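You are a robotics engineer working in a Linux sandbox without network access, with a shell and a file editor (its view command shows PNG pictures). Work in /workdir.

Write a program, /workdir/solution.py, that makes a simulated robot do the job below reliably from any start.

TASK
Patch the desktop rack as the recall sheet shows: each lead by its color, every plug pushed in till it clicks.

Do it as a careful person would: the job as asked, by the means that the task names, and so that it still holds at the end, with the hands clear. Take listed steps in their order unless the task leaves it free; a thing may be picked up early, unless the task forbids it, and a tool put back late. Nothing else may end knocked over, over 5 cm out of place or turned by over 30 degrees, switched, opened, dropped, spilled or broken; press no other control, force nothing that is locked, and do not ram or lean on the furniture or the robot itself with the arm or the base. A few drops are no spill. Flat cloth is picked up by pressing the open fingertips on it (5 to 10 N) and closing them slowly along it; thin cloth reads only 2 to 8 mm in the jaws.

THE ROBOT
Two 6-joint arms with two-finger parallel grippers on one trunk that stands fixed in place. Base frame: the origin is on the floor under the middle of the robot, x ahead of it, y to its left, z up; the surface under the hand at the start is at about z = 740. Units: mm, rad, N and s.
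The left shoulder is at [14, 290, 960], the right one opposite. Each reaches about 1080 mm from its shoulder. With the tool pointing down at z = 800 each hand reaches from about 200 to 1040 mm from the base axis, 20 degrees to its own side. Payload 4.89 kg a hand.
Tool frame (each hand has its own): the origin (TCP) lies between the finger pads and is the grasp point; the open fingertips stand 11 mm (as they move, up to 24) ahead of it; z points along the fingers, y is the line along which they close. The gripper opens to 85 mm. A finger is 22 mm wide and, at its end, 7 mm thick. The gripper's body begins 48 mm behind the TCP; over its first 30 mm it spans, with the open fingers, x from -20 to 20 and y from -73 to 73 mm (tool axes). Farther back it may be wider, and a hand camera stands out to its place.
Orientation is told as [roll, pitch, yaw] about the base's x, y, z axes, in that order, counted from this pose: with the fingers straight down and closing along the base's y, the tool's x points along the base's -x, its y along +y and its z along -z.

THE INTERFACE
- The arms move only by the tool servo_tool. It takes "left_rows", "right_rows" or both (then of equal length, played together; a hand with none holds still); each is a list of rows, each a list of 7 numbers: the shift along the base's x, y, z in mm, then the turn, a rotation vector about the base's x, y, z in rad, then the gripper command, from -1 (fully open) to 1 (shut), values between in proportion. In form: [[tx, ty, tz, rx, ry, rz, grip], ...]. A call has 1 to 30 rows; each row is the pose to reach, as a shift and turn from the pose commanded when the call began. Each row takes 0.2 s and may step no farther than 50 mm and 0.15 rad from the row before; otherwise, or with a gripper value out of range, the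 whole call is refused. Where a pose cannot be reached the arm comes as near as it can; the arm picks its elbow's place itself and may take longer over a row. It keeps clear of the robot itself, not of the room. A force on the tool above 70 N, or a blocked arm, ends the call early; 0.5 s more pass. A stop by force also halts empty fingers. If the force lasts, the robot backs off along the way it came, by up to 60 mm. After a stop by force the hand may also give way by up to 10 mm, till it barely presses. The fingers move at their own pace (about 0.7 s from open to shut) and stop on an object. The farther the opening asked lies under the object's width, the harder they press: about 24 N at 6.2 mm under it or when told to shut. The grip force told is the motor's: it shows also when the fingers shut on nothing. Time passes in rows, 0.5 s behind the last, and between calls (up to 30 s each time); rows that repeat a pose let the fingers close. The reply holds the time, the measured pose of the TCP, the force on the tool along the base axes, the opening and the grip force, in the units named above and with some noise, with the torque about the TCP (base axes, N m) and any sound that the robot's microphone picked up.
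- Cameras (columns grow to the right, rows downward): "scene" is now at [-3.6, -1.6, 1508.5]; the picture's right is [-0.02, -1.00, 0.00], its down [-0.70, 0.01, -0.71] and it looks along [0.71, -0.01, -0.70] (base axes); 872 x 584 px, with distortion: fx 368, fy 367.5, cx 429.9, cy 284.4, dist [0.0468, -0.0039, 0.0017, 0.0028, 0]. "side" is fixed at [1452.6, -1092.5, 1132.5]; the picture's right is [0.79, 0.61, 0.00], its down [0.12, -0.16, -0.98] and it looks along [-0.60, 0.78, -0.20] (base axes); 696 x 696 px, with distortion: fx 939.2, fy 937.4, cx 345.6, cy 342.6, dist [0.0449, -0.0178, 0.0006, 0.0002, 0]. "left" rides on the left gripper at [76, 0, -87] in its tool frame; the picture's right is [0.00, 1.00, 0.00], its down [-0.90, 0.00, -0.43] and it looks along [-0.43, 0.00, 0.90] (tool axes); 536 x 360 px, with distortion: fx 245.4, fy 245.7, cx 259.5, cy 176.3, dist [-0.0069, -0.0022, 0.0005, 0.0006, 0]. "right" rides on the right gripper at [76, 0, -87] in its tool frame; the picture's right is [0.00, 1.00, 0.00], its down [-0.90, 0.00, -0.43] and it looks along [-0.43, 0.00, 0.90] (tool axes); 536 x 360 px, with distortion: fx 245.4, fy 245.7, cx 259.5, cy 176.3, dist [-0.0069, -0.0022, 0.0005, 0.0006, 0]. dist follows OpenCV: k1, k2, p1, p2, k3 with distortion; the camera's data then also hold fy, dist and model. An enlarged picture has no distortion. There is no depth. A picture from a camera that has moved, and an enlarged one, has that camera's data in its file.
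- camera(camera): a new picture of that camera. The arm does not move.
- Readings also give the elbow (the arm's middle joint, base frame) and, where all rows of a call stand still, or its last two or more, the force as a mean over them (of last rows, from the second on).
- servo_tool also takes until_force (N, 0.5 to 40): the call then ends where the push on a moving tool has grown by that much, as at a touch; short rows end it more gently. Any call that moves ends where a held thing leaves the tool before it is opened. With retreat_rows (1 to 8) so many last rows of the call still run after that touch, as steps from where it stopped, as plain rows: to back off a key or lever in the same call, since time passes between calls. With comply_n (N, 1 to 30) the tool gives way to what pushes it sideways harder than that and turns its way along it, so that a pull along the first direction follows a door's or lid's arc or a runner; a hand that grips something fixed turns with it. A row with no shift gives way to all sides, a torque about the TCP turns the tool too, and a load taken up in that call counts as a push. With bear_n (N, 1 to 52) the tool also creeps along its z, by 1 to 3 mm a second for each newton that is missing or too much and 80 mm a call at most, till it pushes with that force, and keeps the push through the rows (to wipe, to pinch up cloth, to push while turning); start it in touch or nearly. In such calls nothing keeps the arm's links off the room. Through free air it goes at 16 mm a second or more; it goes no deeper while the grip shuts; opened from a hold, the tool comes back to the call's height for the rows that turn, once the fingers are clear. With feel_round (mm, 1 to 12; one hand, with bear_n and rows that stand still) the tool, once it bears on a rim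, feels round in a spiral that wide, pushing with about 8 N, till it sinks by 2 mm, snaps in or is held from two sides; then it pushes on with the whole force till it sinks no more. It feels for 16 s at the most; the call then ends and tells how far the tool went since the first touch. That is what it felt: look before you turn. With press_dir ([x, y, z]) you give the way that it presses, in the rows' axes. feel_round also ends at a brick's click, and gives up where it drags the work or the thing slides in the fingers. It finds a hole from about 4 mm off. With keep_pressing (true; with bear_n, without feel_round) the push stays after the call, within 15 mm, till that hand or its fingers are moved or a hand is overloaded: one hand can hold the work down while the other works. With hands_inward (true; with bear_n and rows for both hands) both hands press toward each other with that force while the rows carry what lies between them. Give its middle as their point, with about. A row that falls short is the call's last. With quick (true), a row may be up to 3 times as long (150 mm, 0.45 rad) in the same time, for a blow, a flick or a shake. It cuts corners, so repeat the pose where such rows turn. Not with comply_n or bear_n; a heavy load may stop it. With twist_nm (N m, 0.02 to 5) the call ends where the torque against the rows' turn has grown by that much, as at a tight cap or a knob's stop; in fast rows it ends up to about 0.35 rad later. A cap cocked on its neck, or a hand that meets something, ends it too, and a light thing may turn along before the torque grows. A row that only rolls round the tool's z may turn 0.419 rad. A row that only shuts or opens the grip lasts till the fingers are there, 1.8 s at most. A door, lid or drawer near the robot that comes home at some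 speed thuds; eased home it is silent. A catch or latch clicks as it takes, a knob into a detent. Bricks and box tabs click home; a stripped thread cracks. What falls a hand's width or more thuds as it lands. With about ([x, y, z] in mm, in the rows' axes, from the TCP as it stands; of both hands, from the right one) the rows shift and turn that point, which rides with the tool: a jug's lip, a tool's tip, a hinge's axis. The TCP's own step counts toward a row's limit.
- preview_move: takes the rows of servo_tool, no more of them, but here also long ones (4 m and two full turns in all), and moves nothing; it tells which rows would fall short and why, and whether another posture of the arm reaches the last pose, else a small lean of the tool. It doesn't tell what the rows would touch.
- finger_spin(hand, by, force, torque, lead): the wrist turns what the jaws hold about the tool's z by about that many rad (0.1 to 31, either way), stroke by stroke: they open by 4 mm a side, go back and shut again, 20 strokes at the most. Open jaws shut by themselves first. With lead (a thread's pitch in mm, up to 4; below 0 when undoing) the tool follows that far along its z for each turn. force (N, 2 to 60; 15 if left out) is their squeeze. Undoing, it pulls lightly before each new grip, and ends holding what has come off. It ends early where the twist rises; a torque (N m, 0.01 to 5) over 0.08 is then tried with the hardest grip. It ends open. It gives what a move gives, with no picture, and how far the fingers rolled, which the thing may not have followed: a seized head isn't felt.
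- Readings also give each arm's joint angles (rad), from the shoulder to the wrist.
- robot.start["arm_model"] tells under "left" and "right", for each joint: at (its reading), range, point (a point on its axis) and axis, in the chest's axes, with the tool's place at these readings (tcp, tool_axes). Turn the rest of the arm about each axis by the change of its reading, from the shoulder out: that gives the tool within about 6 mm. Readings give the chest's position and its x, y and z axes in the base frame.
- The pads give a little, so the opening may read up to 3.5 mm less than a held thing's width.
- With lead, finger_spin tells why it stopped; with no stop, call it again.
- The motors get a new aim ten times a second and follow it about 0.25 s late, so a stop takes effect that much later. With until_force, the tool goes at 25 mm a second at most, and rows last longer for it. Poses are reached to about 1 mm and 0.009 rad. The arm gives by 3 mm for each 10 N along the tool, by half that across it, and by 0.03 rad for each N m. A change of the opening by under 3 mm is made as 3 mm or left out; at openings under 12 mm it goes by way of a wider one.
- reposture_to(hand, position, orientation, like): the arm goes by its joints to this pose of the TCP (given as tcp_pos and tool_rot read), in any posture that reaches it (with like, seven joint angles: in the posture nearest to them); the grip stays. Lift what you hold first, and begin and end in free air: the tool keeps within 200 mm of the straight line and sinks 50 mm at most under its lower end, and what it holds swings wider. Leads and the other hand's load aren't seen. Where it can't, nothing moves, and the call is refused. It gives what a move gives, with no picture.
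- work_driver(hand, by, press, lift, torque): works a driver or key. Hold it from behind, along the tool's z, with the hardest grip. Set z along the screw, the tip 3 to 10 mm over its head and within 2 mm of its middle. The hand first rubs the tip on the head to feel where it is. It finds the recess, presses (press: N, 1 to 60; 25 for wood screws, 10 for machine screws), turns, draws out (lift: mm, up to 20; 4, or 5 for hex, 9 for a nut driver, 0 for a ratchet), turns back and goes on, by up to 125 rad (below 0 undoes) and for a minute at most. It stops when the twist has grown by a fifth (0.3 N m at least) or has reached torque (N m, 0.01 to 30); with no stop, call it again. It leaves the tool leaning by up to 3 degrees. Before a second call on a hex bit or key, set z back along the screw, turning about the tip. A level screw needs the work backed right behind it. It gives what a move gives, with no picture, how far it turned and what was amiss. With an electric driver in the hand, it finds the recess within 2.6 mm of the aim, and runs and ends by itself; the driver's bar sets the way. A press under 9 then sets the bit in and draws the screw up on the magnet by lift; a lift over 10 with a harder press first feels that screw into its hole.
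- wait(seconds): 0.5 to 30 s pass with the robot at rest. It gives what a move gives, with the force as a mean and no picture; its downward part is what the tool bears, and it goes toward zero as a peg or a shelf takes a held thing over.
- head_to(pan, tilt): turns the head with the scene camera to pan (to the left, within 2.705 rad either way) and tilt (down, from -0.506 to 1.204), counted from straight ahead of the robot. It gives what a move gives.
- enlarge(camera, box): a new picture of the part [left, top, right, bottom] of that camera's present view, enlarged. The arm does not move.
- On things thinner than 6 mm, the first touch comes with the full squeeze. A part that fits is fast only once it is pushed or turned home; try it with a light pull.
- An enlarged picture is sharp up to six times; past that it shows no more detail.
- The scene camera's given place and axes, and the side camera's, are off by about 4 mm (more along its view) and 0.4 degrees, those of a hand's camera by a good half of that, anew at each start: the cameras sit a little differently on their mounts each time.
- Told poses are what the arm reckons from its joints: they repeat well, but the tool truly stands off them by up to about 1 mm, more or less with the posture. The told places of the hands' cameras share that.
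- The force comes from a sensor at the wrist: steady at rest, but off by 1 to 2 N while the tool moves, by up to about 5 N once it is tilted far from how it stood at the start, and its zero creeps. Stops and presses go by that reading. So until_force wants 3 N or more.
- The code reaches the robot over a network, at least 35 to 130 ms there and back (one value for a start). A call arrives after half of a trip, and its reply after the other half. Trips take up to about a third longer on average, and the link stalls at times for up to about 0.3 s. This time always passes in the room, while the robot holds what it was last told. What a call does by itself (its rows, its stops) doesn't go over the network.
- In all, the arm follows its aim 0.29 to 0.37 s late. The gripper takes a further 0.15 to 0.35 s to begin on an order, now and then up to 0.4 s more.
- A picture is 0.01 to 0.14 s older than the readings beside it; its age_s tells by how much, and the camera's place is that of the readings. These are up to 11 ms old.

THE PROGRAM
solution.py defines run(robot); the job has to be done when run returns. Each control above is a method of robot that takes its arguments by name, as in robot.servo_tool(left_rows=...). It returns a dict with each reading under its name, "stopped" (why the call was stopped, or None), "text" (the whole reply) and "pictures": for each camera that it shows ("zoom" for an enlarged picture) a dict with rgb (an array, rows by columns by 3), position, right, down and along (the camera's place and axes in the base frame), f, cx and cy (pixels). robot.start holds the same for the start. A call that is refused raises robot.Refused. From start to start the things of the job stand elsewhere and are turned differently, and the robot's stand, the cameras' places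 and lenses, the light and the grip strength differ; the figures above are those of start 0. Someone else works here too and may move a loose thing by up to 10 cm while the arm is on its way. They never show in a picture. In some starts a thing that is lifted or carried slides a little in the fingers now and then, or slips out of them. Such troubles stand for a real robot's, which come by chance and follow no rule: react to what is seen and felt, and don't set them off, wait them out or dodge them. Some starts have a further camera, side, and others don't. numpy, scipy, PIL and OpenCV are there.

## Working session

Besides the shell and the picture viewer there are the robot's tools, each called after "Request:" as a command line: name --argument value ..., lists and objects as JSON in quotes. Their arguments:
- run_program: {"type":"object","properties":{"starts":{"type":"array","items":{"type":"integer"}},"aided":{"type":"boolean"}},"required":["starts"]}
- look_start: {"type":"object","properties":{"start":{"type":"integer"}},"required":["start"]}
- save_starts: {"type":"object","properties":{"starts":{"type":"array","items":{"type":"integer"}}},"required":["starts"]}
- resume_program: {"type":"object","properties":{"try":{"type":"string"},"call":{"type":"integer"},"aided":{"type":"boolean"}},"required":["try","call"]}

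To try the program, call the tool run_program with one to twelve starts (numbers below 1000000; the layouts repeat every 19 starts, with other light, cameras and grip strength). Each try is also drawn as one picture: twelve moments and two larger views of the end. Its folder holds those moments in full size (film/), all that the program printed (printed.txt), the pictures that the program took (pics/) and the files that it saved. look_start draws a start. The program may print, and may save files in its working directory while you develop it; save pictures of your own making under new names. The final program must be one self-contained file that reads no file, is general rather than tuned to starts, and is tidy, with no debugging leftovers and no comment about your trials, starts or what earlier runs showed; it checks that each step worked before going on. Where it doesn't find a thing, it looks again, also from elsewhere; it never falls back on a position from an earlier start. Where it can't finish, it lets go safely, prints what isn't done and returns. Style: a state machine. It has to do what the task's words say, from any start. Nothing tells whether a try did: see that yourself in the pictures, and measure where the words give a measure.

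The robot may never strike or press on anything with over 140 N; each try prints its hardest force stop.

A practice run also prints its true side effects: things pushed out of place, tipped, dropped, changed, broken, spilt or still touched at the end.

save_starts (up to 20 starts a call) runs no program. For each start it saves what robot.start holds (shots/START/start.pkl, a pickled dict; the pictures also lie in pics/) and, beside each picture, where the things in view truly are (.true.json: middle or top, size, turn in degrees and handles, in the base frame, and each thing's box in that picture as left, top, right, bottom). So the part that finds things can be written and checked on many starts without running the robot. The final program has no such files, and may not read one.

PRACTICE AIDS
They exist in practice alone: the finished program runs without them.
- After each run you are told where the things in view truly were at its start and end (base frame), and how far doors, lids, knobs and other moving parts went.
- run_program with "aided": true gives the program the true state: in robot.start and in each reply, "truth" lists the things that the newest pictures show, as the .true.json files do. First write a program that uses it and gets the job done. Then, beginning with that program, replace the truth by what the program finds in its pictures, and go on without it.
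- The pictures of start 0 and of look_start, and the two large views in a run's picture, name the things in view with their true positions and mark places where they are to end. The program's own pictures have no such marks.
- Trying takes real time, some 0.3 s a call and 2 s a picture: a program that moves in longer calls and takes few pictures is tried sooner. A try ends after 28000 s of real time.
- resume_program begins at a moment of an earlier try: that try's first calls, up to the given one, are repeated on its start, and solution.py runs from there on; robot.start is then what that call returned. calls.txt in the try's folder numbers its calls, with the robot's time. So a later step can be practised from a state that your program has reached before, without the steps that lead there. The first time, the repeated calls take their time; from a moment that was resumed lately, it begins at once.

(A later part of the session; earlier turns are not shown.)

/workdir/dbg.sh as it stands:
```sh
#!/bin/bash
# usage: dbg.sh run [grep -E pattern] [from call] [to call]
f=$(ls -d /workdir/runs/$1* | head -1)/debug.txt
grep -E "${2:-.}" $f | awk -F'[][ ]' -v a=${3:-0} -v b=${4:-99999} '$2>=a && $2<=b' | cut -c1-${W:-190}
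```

```bash
cd /workdir && echo 65; ./dbg.sh 020_start65 . 118 260 | grep -vE 'track|tray \[|spot|== (CHOOSE|FIND_RACK|RECOVER)' | cut -c1-200; echo 73;  ./dbg.sh 020_start73 . 392 500 | grep -vE 'track|tray \[|== (CHOOSE|FIND_RACK|RECOVER)' | cut -c1-200
```

```text
65
[120 t250 p19] down False [ 0.  -0.2 -2.1] tips z 747.3 rim 27.16
[121 t252 p19] closed 12.7 39.9
[122 t255 p19] == AIM white 8
[126 t266 p21] held <d 24.6 y -0.45 depth 3.8 tilt 5.1 yaw 0.5> was <d 25.5 y 0.00 depth 6.9 tilt 5.0 yaw -0.0> 0.83
[126 t266 p21] insertion roll -15.0 0.81
[126 t266 p21] !! INJECT lay 2
[126 t266 p21] == LAY_DOWN white 8
[126 t266 p21] put down <[870.1 258.9 752.5] yaw -9.2 pitch 0.0>
[131 t285 p21] == FIND_PLUG white 8
[134 t288 p22] plan <[878.6 237.8 752.4] yaw -7.8 pitch -0.0> ('left', '<d 25.3 y 0.00 depth 3.6 tilt 5.0 yaw 0.0>', -5, 1.5) 1.49
[134 t288 p22] == PICK white 8
[137 t295 p23] plan <[879.9 237.9 753.1] yaw -7.2 pitch -5.9> ('left', '<d 25.3 y 0.00 depth 3.6 tilt 5.0 yaw 0.0>', -5, 1.5) 1.49
[141 t303 p23] down True [1.  0.2 6.4] tips z 751.92 rim 6.04
[145 t308 p23]   reply: stopped in row 2 (left hand): the held thing left the tool; the commanded pose is now the measured one
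[145 t308 p23] closed 0.0 29.8
[147 t311 p23] !! PICK: the jaws did not close on the plug
[150 t318 p24] rack <[842.8  -1.1 741.6] -0.16> 0.69 0.91
[150 t318 p24] == FIND_PLUG white 8
[153 t328 p25] plan <[879.1 236.5 750.8] yaw -7.4 pitch -0.0> ('left', '<d 25.3 y 0.00 depth 3.6 tilt 5.0 yaw 0.0>', -5, 6.5) 6.51
[153 t328 p25] == PICK white 8
[156 t335 p26] plan <[880.3 236.7 753.2] yaw -7.0 pitch -6.0> ('left', '<d 25.3 y 0.00 depth 3.6 tilt 5.0 yaw 0.0>', -5, 6.5) 6.51
[161 t345 p26] down True [0.8 0.5 5.5] tips z 751.11 rim 5.29
[165 t350 p26] closed 11.6 40.1
[167 t354 p26] !! PICK: the jaws did not close on the plug
[170 t361 p27] rack <[842.6  -1.5 741.7] -0.19> 0.69 0.92
[170 t361 p27] == FIND_PLUG white 8
[173 t371 p28] plan <[879.2 237.3 750.2] yaw -8.1 pitch -0.0> ('left', '<d 46.0 y 0.00 depth 5.7 tilt 0.0 yaw 0.0>', 0, 0.0) inf
[173 t371 p28] == PICK white 8
[176 t382 p29] plan <[880.  236.8 753.5] yaw -6.6 pitch -6.7> ('left', '<d 12.0 y 0.00 depth 4.4 tilt 0.0 yaw 0.0>', -5, 0.4) inf
[183 t396 p29] down True [ 0.5 -0.1  5.3] tips z 750.5 rim 6.89
[187 t401 p29] closed 11.9 39.4
[188 t403 p29] == LAY_DOWN white 8
[188 t403 p29] put down <[871.4 299.1 751.3] yaw -8.4 pitch 0.0>
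[192 t414 p29] == FIND_PLUG white 8
[195 t418 p30] plan <[872.4 256.2 751.3] yaw 21.8 pitch -0.0> ('left', '<d 25.4 y 0.00 depth 4.9 tilt 5.0 yaw 0.0>', 0, 1.1) 1.12
[195 t418 p30] == PICK white 8
[198 t424 p31] plan <[873.7 257.3 754.6] yaw 20.9 pitch -7.4> ('left', '<d 25.4 y 0.00 depth 4.9 tilt 5.0 yaw 0.0>', 0, 1.1) 1.12
[202 t433 p31] down False [ 0.5 -0.8 -0.5] tips z 745.61 rim 35.52
[203 t435 p31] closed 12.7 40.0
[204 t436 p31] == AIM white 8
[208 t446 p33] held <d 27.3 y -0.22 depth 7.4 tilt 1.4 yaw 0.0> was <d 25.9 y 0.00 depth 5.3 tilt 5.3 yaw -0.0> 0.84
[208 t446 p33] insertion roll -27.0 1.95
[208 t446 p33] == STEADY white 8
[211 t456 p33] press [ 24.   12.5 106.9] at [-0.4 -0.2  0.9] [-5.9 -3.7 30.9] 1.59
[211 t456 p33] == INSERT white 8
[215 t464 p33] probe depth 1.24 F [ 0.2  0.3 -0.6] at [-0.  -0.2]
[216 t471 p33]   reply: the left tool went since the first touch: [-10.8, 2.5, 3.7] stopped in row 4 (left hand): it sank and bears again, or is held from two sides; the commanded pose is no
[216 t471 p33] felt depth 12.29 F [0.6 0.4 0.3] at [2.3 2.8]
[216 t471 p33] == ADVANCE white 8
[218 t475 p33] advance True from [-0.4  0.  -0.4] depth 11.56 F [ 0.1  0.3 -1. ] at [2.3 2.8]
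[220 t479 p33] advance True from [-0.7  0.1 -1.7] depth 11.94 F [-0.6 -0.1  0.1] at [1.9 1.9]
[222 t483 p33] advance True from [-0.9 -0.1 -0.3] depth 13.03 F [-0.7 -0.8 -0.5] at [2.1 1.2]
[224 t487 p33] advance False from [-1.  -0.2 -0.3] depth 16.54 F [ 4.4 -1.4  1.9] at [1.6 0.2]
[224 t487 p33] == PUSH white 8
[225 t489 p33]   reply: heard: snap
[225 t489 p33] push depth 31.67 F [21.1 -5.6 -0.1] at [ 1.2 -0.5] click 1 room 6 w 12.7
[231 t500 p33] == FIND_PLUG white 5
[234 t504 p34] plan <[965.7 242.7 753.3] yaw -63.6 pitch 0.0> ('left', '<d -14.5 y 0.00 depth 4.8 tilt 6.0 yaw 0.0>', 0, 0.3) ('right', '<d 32.0 y 0.00 depth 6.5 tilt 9.0 yaw 0.0>', 33, 5.3)
[234 t504 p34] == PICK white 5
[237 t513 p35] plan <[963.  244.  756.6] yaw -62.7 pitch 0.0> ('left', '<d 31.5 y 0.00 depth 1.9 tilt 16.0 yaw 0.0>', -5, 7.4) 7.36
[241 t523 p35] down False [-0.   1.2 -3. ] tips z 747.58 rim -1.6
[242 t525 p35] closed 12.7 40.5
[243 t527 p35] == AIM white 5
[246 t536 p37] held <d 28.8 y 0.22 depth 4.1 tilt 12.5 yaw -0.1> was <d 30.4 y -0.00 depth 4.8 tilt 15.9 yaw -0.0> 0.76
[246 t536 p37] insertion roll -15.0 3.1
[246 t536 p37] == STEADY white 5
[248 t544 p37] press [  29.  -122.5  105.1] at [-0.3  0.3  1.2] [-8.2 -2.6 30.2] 1.59
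[248 t544 p37] == INSERT white 5
[254 t554 p37] probe depth 0.91 F [ 0.  -0.2 -0.2] at [0.  0.2]
[255 t571 p37]   reply: the left tool went since the first touch: [-1.4, -0.3, 2.9]
[255 t571 p37] felt depth 2.55 F [9.2 0.6 1. ] at [-0.8  2.2]
[255 t571 p37] !! INSERT: the pin has not found jack 6
[258 t578 p37] == AIM white 5
73
[392 t908 p58] press [ 29.   82.5 105.1] at [ 0.1 -0.1 -0.1] [-8.2  2.5 29.3] 1.7
[392 t908 p58] !! INJECT misses 8
[392 t908 p58] !! STEADY: injected
[394 t913 p58] == LAY_DOWN green 2
[394 t913 p58] put down <[ 770.2 -209.8  751.9] yaw 23.2 pitch 0.0>
[402 t941 p59] rack <[741.9  48.8 740.6] 0.05> 0.61 0.85
[402 t941 p59] == FIND_PLUG green 2
[404 t946 p60]   spot green <[ 771.  -210.3  750.2] yaw 23.3 pitch 2.0> 0.72 0.86
[404 t946 p60]   spot green <[ 807.2 -269.6  751.3] yaw 29.0 pitch -1.7> 0.69 0.86
[404 t946 p60]   spot green <[ 879.3 -235.1  752.3] yaw -159.0 pitch -0.6> 0.17 0.52
[404 t946 p60]   spot green <[ 837.3 -177.2  748. ] yaw -151.6 pitch 2.2> 0.12 0.51
[404 t946 p60] plan <[ 771.  -210.3  750.7] yaw 23.3 pitch 0.0> ('right', '<d 22.0 y 0.00 depth 5.7 tilt 0.0 yaw 0.0>', 0, 0.0) 0.0
[404 t946 p60] == PICK green 2
[407 t953 p61]   spot green <[ 770.4 -210.4  752.4] yaw 24.3 pitch 3.0> 0.82 0.87
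[407 t953 p61]   spot green <[ 770.4 -210.4  752.4] yaw 24.3 pitch 3.1> None 0.87
[407 t953 p61] plan <[ 770.4 -210.4  753.2] yaw 24.3 pitch 0.0> ('right', '<d 22.0 y 0.00 depth 5.7 tilt 0.0 yaw 0.0>', 0, 0.0) 0.0
[412 t965 p61] down False [-0.1 -0.1 -2.3] tips z 745.3 rim 8.57
[413 t967 p61] closed 12.5 43.5
[414 t969 p61] == AIM green 2
[418 t982 p63] held <d 21.5 y 0.71 depth 8.2 tilt -3.7 yaw 0.1> was <d 21.8 y -0.00 depth 8.1 tilt -0.2 yaw 0.0> 0.73
[418 t982 p63] insertion roll 0.0 0.21
[418 t982 p63] == STEADY green 2
[420 t989 p63] press [ 29.   57.5 106.1] at [-0.1 -0.2 -0.8] [-7.5  0.9 30.2] 1.67
[420 t989 p63] == INSERT green 2
[423 t996 p63] probe depth 7.62 F [2.7 1.3 2.5] at [ 0.2 -0.4]
[423 t996 p63] == ADVANCE green 2
[425 t1000 p63] advance False from [2.7 1.2 2.6] depth 17.01 F [3.8 1.7 1.4] at [0.2 0. ]
[425 t1000 p63] == PUSH green 2
[426 t1002 p63]   reply: heard: snap
[426 t1002 p63] push depth 30.85 F [21.9  3.5  0.3] at [ 0.3 -0.3] click 1 room 8 w 12.5
[432 t1012 p63] == FIND_PLUG green 7
[435 t1016 p64]   spot green <[ 836.4 -234.7  750.4] yaw 43.0 pitch 0.8> 0.74 0.81
[435 t1016 p64] plan <[ 836.4 -234.7  750.6] yaw 43.0 pitch 0.0> ('right', '<d 25.4 y 0.00 depth 4.9 tilt 5.0 yaw 0.0>', 0, 2.4) 2.43
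[435 t1016 p64] == PICK green 7
[438 t1025 p65]   spot green <[ 835.8 -234.3  751.4] yaw 44.1 pitch 2.5> 0.79 0.87
[438 t1025 p65]   spot green <[ 835.8 -234.3  751.4] yaw 44.1 pitch 2.5> None 0.87
[438 t1025 p65] plan <[ 835.8 -234.3  752.1] yaw 44.1 pitch 0.0> ('right', '<d 25.4 y 0.00 depth 4.9 tilt 5.0 yaw 0.0>', 0, 2.4) 2.43
[442 t1035 p65] down False [-0.1  0.5 -1.7] tips z 744.68 rim 21.79
[443 t1037 p65] closed 12.5 43.4
[444 t1039 p65] == AIM green 7
[448 t1057 p67] held <d 24.5 y 0.69 depth 6.2 tilt -0.0 yaw -0.1> was <d 25.7 y -0.00 depth 6.4 tilt 5.0 yaw -0.0> 0.85
[448 t1057 p67] == LAY_DOWN green 7
[448 t1057 p67] put down <[ 769.8 -228.8  751.3] yaw 25.6 pitch 0.0>
[454 t1088 p67] == FIND_PLUG green 7
[457 t1092 p68]   spot green <[ 780.4 -217.9  751.8] yaw 37.0 pitch -4.8> 0.72 0.84
[457 t1092 p68] plan <[ 780.4 -217.9  750.5] yaw 37.0 pitch -0.0> ('right', '<d 25.4 y 0.00 depth 4.9 tilt 5.0 yaw 0.0>', 0, 2.4) 2.4
[457 t1092 p68] == PICK green 7
[460 t1100 p69]   spot green <[ 780.4 -217.4  752.5] yaw 40.1 pitch 3.1> 0.78 0.85
[460 t1100 p69]   spot green <[ 780.4 -217.5  752.5] yaw 40.2 pitch 3.1> None 0.83
[460 t1100 p69] plan <[ 780.4 -217.5  753.4] yaw 40.1 pitch 0.0> ('right', '<d 25.4 y 0.00 depth 4.9 tilt 5.0 yaw 0.0>', 0, 2.4) 2.4
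[465 t1112 p69] down False [ 0.3  0.2 -2.8] tips z 744.83 rim 6.98
[466 t1114 p69] closed 12.7 43.6
[467 t1116 p69] == AIM green 7
[472 t1136 p71] held <d 25.2 y 0.74 depth 7.9 tilt 0.5 yaw 0.0> was <d 25.9 y 0.00 depth 7.6 tilt 5.3 yaw -0.0> 0.83
[472 t1136 p71] == LAY_DOWN green 7
[472 t1136 p71] put down <[ 769.8 -228.1  751.2] yaw 25.5 pitch 0.0>
[478 t1166 p71] == FIND_PLUG green 7
[481 t1170 p72]   spot green <[ 781.4 -218.   750.3] yaw 40.8 pitch 2.6> 0.74 0.86
[481 t1170 p72] plan <[ 781.4 -218.   751. ] yaw 40.8 pitch 0.0> ('right', '<d 25.4 y 0.00 depth 4.9 tilt 5.0 yaw 0.0>', 0, 2.4) 2.39
[481 t1170 p72] == PICK green 7
[484 t1178 p73]   spot green <[ 780.8 -217.8  752.6] yaw 41.5 pitch 3.5> 0.74 0.91
[484 t1178 p73]   spot green <[ 780.8 -217.8  752.6] yaw 41.5 pitch 3.5> None 0.91
[484 t1178 p73] plan <[ 780.7 -217.9  753.6] yaw 41.5 pitch 0.0> ('right', '<d 25.4 y 0.00 depth 4.9 tilt 5.0 yaw 0.0>', 0, 2.4) 2.39
[488 t1188 p73] down False [ 0.2  0.1 -2.3] tips z 745.64 rim 7.04
[489 t1190 p73] closed 12.5 44.0
[490 t1192 p73] == AIM green 7
[495 t1212 p75] held <d 23.7 y 1.00 depth 6.0 tilt -0.6 yaw -0.0> was <d 25.6 y -0.00 depth 7.3 tilt 5.0 yaw 0.0> 0.82
[495 t1212 p75] == LAY_DOWN green 7
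[495 t1212 p75] put down <[ 769.7 -228.2  751.1] yaw 25.6 pitch 0.0>
```

```bash
cd /workdir && wc -l src/*.py && cat build.py x_test.py x_fault.py
```

```text
  267 src/a_geometry.py
   61 src/b_picture.py
   80 src/c_fit.py
  247 src/d_hand.py
  262 src/e_sight.py
  241 src/f_plan.py
  605 src/g_job.py
 1763 total
import sys,glob
final='--final' in sys.argv
parts=sorted(glob.glob('/workdir/src/[a-y]_*.py'))
src='\n\n'.join(open(f).read().strip('\n')+'\n' for f in parts)
if final:
    src='\n'.join(l for l in src.split('\n') if not l.rstrip().endswith('#D'))
else:
    for extra in ['/workdir/debug.py']+[a for a in sys.argv[1:] if a.endswith('.py')]:
        src+='\n\n'+open(extra).read()
open('/workdir/solution.py','w').write(src)
compile(src,'solution.py','exec')
print(len(src.split('\n')),'lines')
MAX_SETBACKS=10
import os
MAX_SETBACKS=22
START=int(re.search(r'start(\d+)',os.getcwd()).group(1)) if re.search(r'start(\d+)',os.getcwd()) else int(abs(hash(os.getcwd())))%1000
RNG=np.random.default_rng(START)
FAULTS=dict(zip(RNG.permutation(10).tolist(),['carry','lift','misses','lay','once']))
def due(job,kind):
    k=len(job.clicked)
    if FAULTS.get(k)==kind:
        del FAULTS[k]; D('!! INJECT',kind,k); return True
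def drop(hand):
    D('drop at',PL(hand.held.out_of(hand.pose)))
    hand.open_to(30.0); hand.rest(); hand.open_to(0.0)
_ct=Job.carry_through
def carry_through(self,hand,corners):
    caller=sys._getframe(1).f_code.co_name
    if caller=='carry' and FAULTS.get(len(self.clicked))=='carry':
        poses=list(path_through([hand.pose,*corners],10,0.1))
        if len(poses)>4 and RNG.random()<0.7 and due(self,'carry'):
            n=RNG.integers(1,len(poses)-1)
            hand.follow(poses[:n],step=10.0,until_force=12.0); drop(hand); corners=poses[n:n+2]
    if caller=='pick' and due(self,'lift') or caller=='insert' and due(self,'ready'):
        hand.follow(corners,step=10.0,until_force=12.0); drop(hand); corners=corners[-1:]
    return _ct(self,hand,corners)
Job.carry_through=carry_through
_aim=Job.aim
def aim(self):
    s=_aim(self)
    return State.LAY_DOWN if due(self,'lay') else s
Job.aim=aim
_pick=Job.pick
def pick(self):
    if due(self,'moved'):
        self.plug=Plug(self.plug.p+np.array([50,30*np.sign(self.plug.p[1]-self.desk.rack.p[1]),0]),self.plug.axis)
    return _pick(self)
Job.pick=pick
_steady=Job.steady
def steady(self):
    s=_steady(self)
    k=len(self.clicked)
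    if FAULTS.get(k)=='misses' and (self.misses<MAX_MISSES or due(self,'misses')): raise Setback('injected')
    return s
Job.steady=steady
_advance=Job.advance
def advance(self):
    if due(self,'once'): raise Setback('injected in the mouth')
    return _advance(self)
Job.advance=advance
_mc=Hand.settle
HO=[START%2]
def settle(self,*a,**k):
    _mc(self,*a,**k)
    if sys._getframe(1).f_code.co_name=='hand_over' and HO[0]:
        HO[0]=0; D('!! INJECT hand-over'); raise Setback('injected in the hand-over')
Hand.settle=settle
D('cwd',os.getcwd(),START,FAULTS)
```

```bash
cd /workdir && cat src/a_geometry.py src/b_picture.py
```

```text
"""Patch a desktop rack as its recall sheet shows.

Lengths are in mm, angles in rad and forces in N, all in the robot's base frame.
"""
import itertools
import re
from dataclasses import dataclass, field, replace
from enum import Enum, auto
from functools import lru_cache

import cv2
import numpy as np
from scipy import ndimage
from scipy.optimize import least_squares
from scipy.spatial import cKDTree
from scipy.spatial.distance import cdist
from scipy.spatial.transform import Rotation

# ---------------------------------------------------------------- shapes of the things

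DESK_Z = 740.0

# Rack frame: origin under its middle, x out of the jack face, y along the row of jacks.
RACK_FRONT, RACK_END, RACK_TOP, KNOB_TOP = 55.0, 180.0, 81.0, 93.0
JACK_HEIGHT = 44.0
JACK_Y = -157.5 + 35.0 * np.arange(10)

# Plug frame: origin where the pin leaves the barrel, the axis runs back toward the cable.
PIN, PIN_R = 29.6, 3.1
BARREL, BARREL_R = 32.7, 6.2
PLUG_REAR = 41.5
CABLE_REACH = 230.0

# Sheet frame: origin under the lower edge of its face, x the way it faces, y along the edge.
SHEET_HALF, SHEET_LENGTH, SHEET_SLOPE = 210.0, 306.0, np.radians(60.0)

# Tray frame: origin on its rim's front corner next to the rack, x out of the front, y along the front rim.
RIM_TOP, RIM_WIDTH, RIM_LENGTH = DESK_Z + 14.0, 4.0, 250.0

HANDS = ("left", "right")
SIDE = {"left": 1.0, "right": -1.0}
X, Y, Z = np.eye(3)
DOWN = np.diag([-1.0, 1.0, -1.0])


# ---------------------------------------------------------------- geometry

def unit(v):
    v = np.asarray(v, float)
    return v / np.linalg.norm(v, axis=-1, keepdims=True)


def turn(vector):
    return Rotation.from_rotvec(vector).as_matrix()


def turn_between(start, end):
    return Rotation.from_matrix(end @ start.T).as_rotvec()


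@dataclass
class Pose:
    """A rigid frame: its origin p and its axes as the columns of R."""
    p: np.ndarray
    R: np.ndarray

    def to_world(self, points):
        return np.asarray(points, float) @ self.R.T + self.p

    def to_local(self, points):
        return (np.asarray(points, float) - self.p) @ self.R

    def carrying(self, other):
        return Pose(self.to_world(other.p), self.R @ other.R)

    def shifted(self, shift):
        return Pose(self.p + shift, self.R)

    def toward(self, other, part):
        return Pose(self.p + part * (other.p - self.p), turn(part * turn_between(self.R, other.R)) @ self.R)


@dataclass
class Plug:
    """A plug's origin and the direction from its tip to its cable."""
    p: np.ndarray
    axis: np.ndarray

    def at(self, along):
        return self.p + np.multiply.outer(along, self.axis)

    def out_of(self, frame):
        return Plug(frame.to_world(self.p), frame.R @ self.axis)

    def into(self, frame):
        return Plug(frame.to_local(self.p), frame.R.T @ self.axis)

    def frame(self, up=Z):
        """Axes like those of a hand that reaches down to the plug, the camera over the tip."""
        z = -unit(up - (up @ self.axis) * self.axis)
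        return Pose(self.p, np.column_stack([-self.axis, np.cross(z, -self.axis), z]))


def upright(x, y, z, yaw):
    return Pose(np.array([x, y, z], float), turn(yaw * Z))


def holding_pose(plug, held, roll):
    """The tool pose that brings a plug lying at `held` in the tool to `plug`, rolled about its axis."""
    target = turn(roll * plug.axis) @ plug.frame().R
    R = target @ held.frame(-Z).R.T
    return Pose(plug.p - R @ held.p, R)


def box_distance(points, centre, half):
    d = np.abs(points - centre) - half
    return np.linalg.norm(np.maximum(d, 0), axis=-1) + np.minimum(d.max(axis=-1), 0)


def segment_distance(points, a, b):
    t = np.clip((points - a) @ (b - a) / ((b - a) @ (b - a)), 0, 1)
    return np.linalg.norm(points - a - t[..., None] * (b - a), axis=-1)


# ---------------------------------------------------------------- the robot's shape and reach

FINGER_HALF, FINGER_THICK = 11.0, 7.0


def knuckle(width):
    """(y, z) of the joint that carries a finger, in the tool frame."""
    y = width / 2 + 7.7
    return np.array([y, -77.5 + np.sqrt(57.5 ** 2 - (y - 13.2) ** 2)])


def fingertip_z(width):
    return knuckle(width)[1] + 44.4


@lru_cache(maxsize=None)
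def gripper_parts(width):
    """Points on the skin of each convex part of the gripper, in the tool frame; the camera comes last."""
    joint = knuckle(width)
    outer = joint + [18.0, -6.5]
    swing = np.radians(33.3) - np.arcsin((joint[0] - 13.2) / 57.5)
    crank = np.array([30.6, -83.5]) + 31.7 * np.array([np.cos(swing), np.sin(swing)])
    root = np.array([13.2, -77.5])
    pad, back = width / 2 + 3.5, width / 2 + 10.5
    bars = [((pad, joint[1] + 10), (pad, joint[1] + 40.9), 3.5, FINGER_HALF, FINGER_HALF),
            ((back, joint[1]), (back, joint[1] + 34), 3.5, 7.5, 7.5),
            (joint, (joint + root) / 2, 6.5, 14.0, 19.5), ((joint + root) / 2, root, 6.5, 19.5, 19.5),
            (joint, outer, 6.5, 13.5, 13.5), (outer, crank, 6.5, 13.5, 13.5),
            (crank, (30.6, -83.5), 7.0, 13.5, 13.5)]
    parts = []
    for (a, b, r, half_a, half_b), side in itertools.product(bars, (-1, 1)):
        a, b = np.array([half_a, *a]), np.array([half_b, *b])
        spine = np.linspace(a, b, int(np.linalg.norm(b - a) / 5) + 2)
        rim = [(1, 1), (1, -1), (-1, 1), (-1, -1)] if r < 5 else [(1, 0), (-1, 0), (0, 1), (0, -1)]
        parts.append(np.vstack([(spine + [0, r * dy, r * dz]) * [face, side, 1]
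                                for dy, dz in rim for face in (-1, 1)]))
    ring = np.linspace(0, 2 * np.pi, 16, endpoint=False)
    body = np.array([(np.interp(-z, [50, 102], [17, 39]) * np.cos(a),
                      np.interp(-z, [50, 85, 102], [22, 43, 39]) * np.sin(a), z)
                     for z in np.arange(-50.0, -205.0, -13.0) for a in ring])
    lattice = np.array(list(itertools.product((-1, 0, 1), repeat=3)), float)
    housing = lattice * [13, 16, 19] + [-50, 0, -103]
    camera = (14 * lattice) @ turn(-0.445 * Y).T + [83, 0, -101]
    return parts + [body[:64], np.vstack([body[64:], housing, camera])]


@lru_cache(maxsize=None)
def gripper_points(width):
    return np.vstack(gripper_parts(width))


@lru_cache(maxsize=None)
def footprint(width):
    """Points on the two fingers' ends and on the way that they sweep in closing by 7 mm."""
    across = np.linspace(width / 2 - 3.5, width / 2 + FINGER_THICK, 5)
    return np.array(list(itertools.product(np.linspace(-FINGER_HALF, FINGER_HALF, 9), [*across, *-across],
                                           [fingertip_z(width)])))


class Kinematics:
    """Where an arm's links lie for a tool pose, in the elbow-up posture that it starts in."""
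    SPARE_REACH, MAX_TWIST = 8.0, 2.95

    def __init__(self, start, hand):
        model = start["arm_model"][hand]
        chest = Pose(np.array(start["chest position"]), np.array(start["chest axes"]).T)
        base, shoulder, _, elbow, wrist, bend, flange = chest.to_world(model["point"])
        across = chest.R @ unit(model["axis"][1])
        tool_z = chest.R @ unit(model["axis"][6])
        centre = flange + ((bend - flange) @ tool_z) * tool_z
        self.base = np.array([*base[:2], shoulder[2]])
        self.offsets = [(point - base) @ across for point in (shoulder, elbow, bend)]
        self.upper = np.linalg.norm(np.cross(elbow - shoulder, across))
        self.fore = np.linalg.norm(np.cross(wrist - elbow, across))
        self.neck = np.linalg.norm(centre - bend)
        self.tool = np.linalg.norm(chest.to_world(model["tcp"]) - centre)

    def posture(self, pose):
        """Reach to spare, the last joint's angle and the links as spheres (centres, radii)."""
        upper_side, fore_side, wrist_side = self.offsets
        z = pose.R[:, 2]
        centre = pose.p - self.tool * z
        v = centre - self.base
        heading = np.arctan2(v[1], v[0]) - np.arcsin(np.clip(wrist_side / np.hypot(v[0], v[1]), -1, 1))
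        ahead = np.array([np.cos(heading), np.sin(heading), 0])
        across = np.array([-ahead[1], ahead[0], 0])
        neck = unit(np.cross(z, across))
        bend = centre - self.neck * neck
        out, up = (bend - self.base) @ ahead, bend[2] - self.base[2]
        span = np.hypot(out, up)
        rise = np.arctan2(up, out) + np.arccos(np.clip(
            (self.upper ** 2 + span ** 2 - self.fore ** 2) / (2 * self.upper * span), -1, 1))
        elbow = self.base + self.upper * (np.cos(rise) * ahead + np.sin(rise) * Z)
        wrist = bend + (fore_side - wrist_side) * across
        inward = np.sign(wrist_side) * across
        links = [(self.base + upper_side * across, elbow + upper_side * across, 55),
                 (elbow + upper_side * across + 20 * inward, elbow, 62),
                 (elbow + fore_side * across, wrist, 42), (wrist - 20 * inward, bend, 45),
                 (bend - 20 * neck, centre, 45), (centre - 20 * z, centre + 60 * z, 45)]
        t = np.linspace(0, 1, 14)[:, None]
        spheres = np.vstack([a + t * (b - a) for a, b, _ in links])
        radii = np.repeat([r for _, _, r in links], len(t))
        twist = np.arctan2(np.cross(neck, pose.R[:, 0]) @ z, -neck @ pose.R[:, 0])
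        return self.upper + self.fore - span, twist, spheres, radii


@dataclass
class Desk:
    """What is known of the things on the desk."""
    rack: Pose = None
    sheet: Pose = None
    trays: list = field(default_factory=list)
    seated: dict = field(default_factory=dict)
    failed_grips: list = field(default_factory=list)

    def jack(self, index, gap=0.0):
        """A plug that stands `gap` short of home in that jack."""
        return Plug(self.rack.to_world([RACK_FRONT + gap, JACK_Y[index], JACK_HEIGHT]), self.rack.R[:, 0])

    def rack_corners(self):
        return self.rack.to_world(list(itertools.product((-56, 54), (-RACK_END, RACK_END), (0, RACK_TOP))))

    def rack_distance(self, points):
        local = self.rack.to_local(points)
        return np.minimum(box_distance(local, [0, 0, RACK_TOP / 2], [RACK_FRONT, RACK_END, RACK_TOP / 2]),
                          box_distance(local, [-7, 0, RACK_TOP], [8, 166, KNOB_TOP - RACK_TOP]))

    def sheet_distance(self, points):
        local = self.sheet.to_local(points)
        board = box_distance(local @ turn(SHEET_SLOPE * Y),
                             [-SHEET_LENGTH / 2, 0, -3], [SHEET_LENGTH / 2, SHEET_HALF, 3])
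        return np.minimum(board, box_distance(local, [-140, 0, 80], [55, 180, 80]))

    def rim_distance(self, points):
        """The least distance to the trays' rims that face the rack and the front."""
        bars = [np.array([RIM_LENGTH, RIM_WIDTH, 20]) / 2, np.array([RIM_WIDTH, RIM_LENGTH, 20]) / 2]
        return min((box_distance(tray.to_local(points), half * [-1, 1, -1], half).min()
                    for tray in self.trays for half in bars), default=np.inf)

    def seated_distance(self, points):
        plugs = [self.jack(index) for index in self.seated]
        return min((segment_distance(points, plug.p, plug.at(BARREL)).min() - BARREL_R for plug in plugs),
                   default=np.inf)
# ---------------------------------------------------------------- pictures

class Picture:
    """A picture with its camera."""

    def __init__(self, data, correction=0.0):
        self.rgb = np.ascontiguousarray(data["rgb"][..., :3], np.float32)
        self.camera = Pose(np.asarray(data["position"], float) + correction,
                           np.column_stack([data["right"], data["down"], data["along"]]))
        self.focal = np.array([data["f"], data.get("fy", data["f"])])
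        self.centre = np.array([data["cx"], data["cy"]])
        self.dist = data.get("dist")
        self.size = np.array(self.rgb.shape[1::-1])
        self.covered = np.zeros(self.rgb.shape[:2], np.uint8)

    def cover(self, points):
        """Leave out the part of the picture that a convex body with these corners hides."""
        points = points[self.camera.to_local(points)[:, 2] > 5]
        if len(points) > 2:
            hull = cv2.convexHull(np.rint(np.clip(self.project(points), -4000, 4000)).astype(np.int32))
            cv2.fillConvexPoly(self.covered, hull, 1)

    def project(self, points):
        local = self.camera.to_local(points)
        depth = np.maximum(local[..., 2], 1e-3)
        x, y = local[..., 0] / depth, local[..., 1] / depth
        if self.dist is not None:
            k1, k2, p1, p2, k3 = self.dist
            r2 = np.minimum(x * x + y * y, 3.0)
            gain = 1 + r2 * (k1 + r2 * (k2 + r2 * k3))
            x, y = (x * gain + 2 * p1 * x * y + p2 * (r2 + 2 * x * x),
                    y * gain + 2 * p2 * x * y + p1 * (r2 + 2 * y * y))
        return np.stack([x, y], axis=-1) * self.focal + self.centre

    def scale_at(self, points):
        """Pixels to a millimetre at these points."""
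        return self.focal[0] / max(np.median(self.camera.to_local(points)[..., 2]), 1.0)

    def shows(self, pixels):
        inside = np.all((pixels >= 1) & (pixels <= self.size - 2), axis=-1)
        index = np.rint(np.clip(pixels, 0, self.size - 1)).astype(int)
        return inside & (self.covered[index[..., 1], index[..., 0]] == 0)

    def colours(self, pixels):
        """The colours at a two-dimensional array of pixel places."""
        pixels = np.clip(pixels, -10, 5000).astype(np.float32)
        return cv2.remap(self.rgb, pixels[..., 0], pixels[..., 1], cv2.INTER_LINEAR, borderMode=cv2.BORDER_REPLICATE)

    def flatten(self, frame, xs, ys):
        """The picture laid onto the frame's x-y plane (rows along x), and where it is seen."""
        grid = np.stack([*np.meshgrid(xs, ys, indexing="ij"), np.zeros((len(xs), len(ys)))], axis=-1)
        pixels = self.project(frame.to_world(grid))
        return self.colours(pixels), self.shows(pixels)

    def box_round(self, points, margin=8.0):
        """The smallest box of the picture's own shape that holds the points."""
        pixels = self.project(points)
        low, high = pixels.min(axis=0) - margin, pixels.max(axis=0) + margin
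        size = self.size * np.clip(((high - low) / self.size).max(), 1 / 6, 1)
        low = np.clip((low + high - size) / 2, 0, self.size - size)
        return [int(round(v)) for v in (*low, *(low + size))]
```

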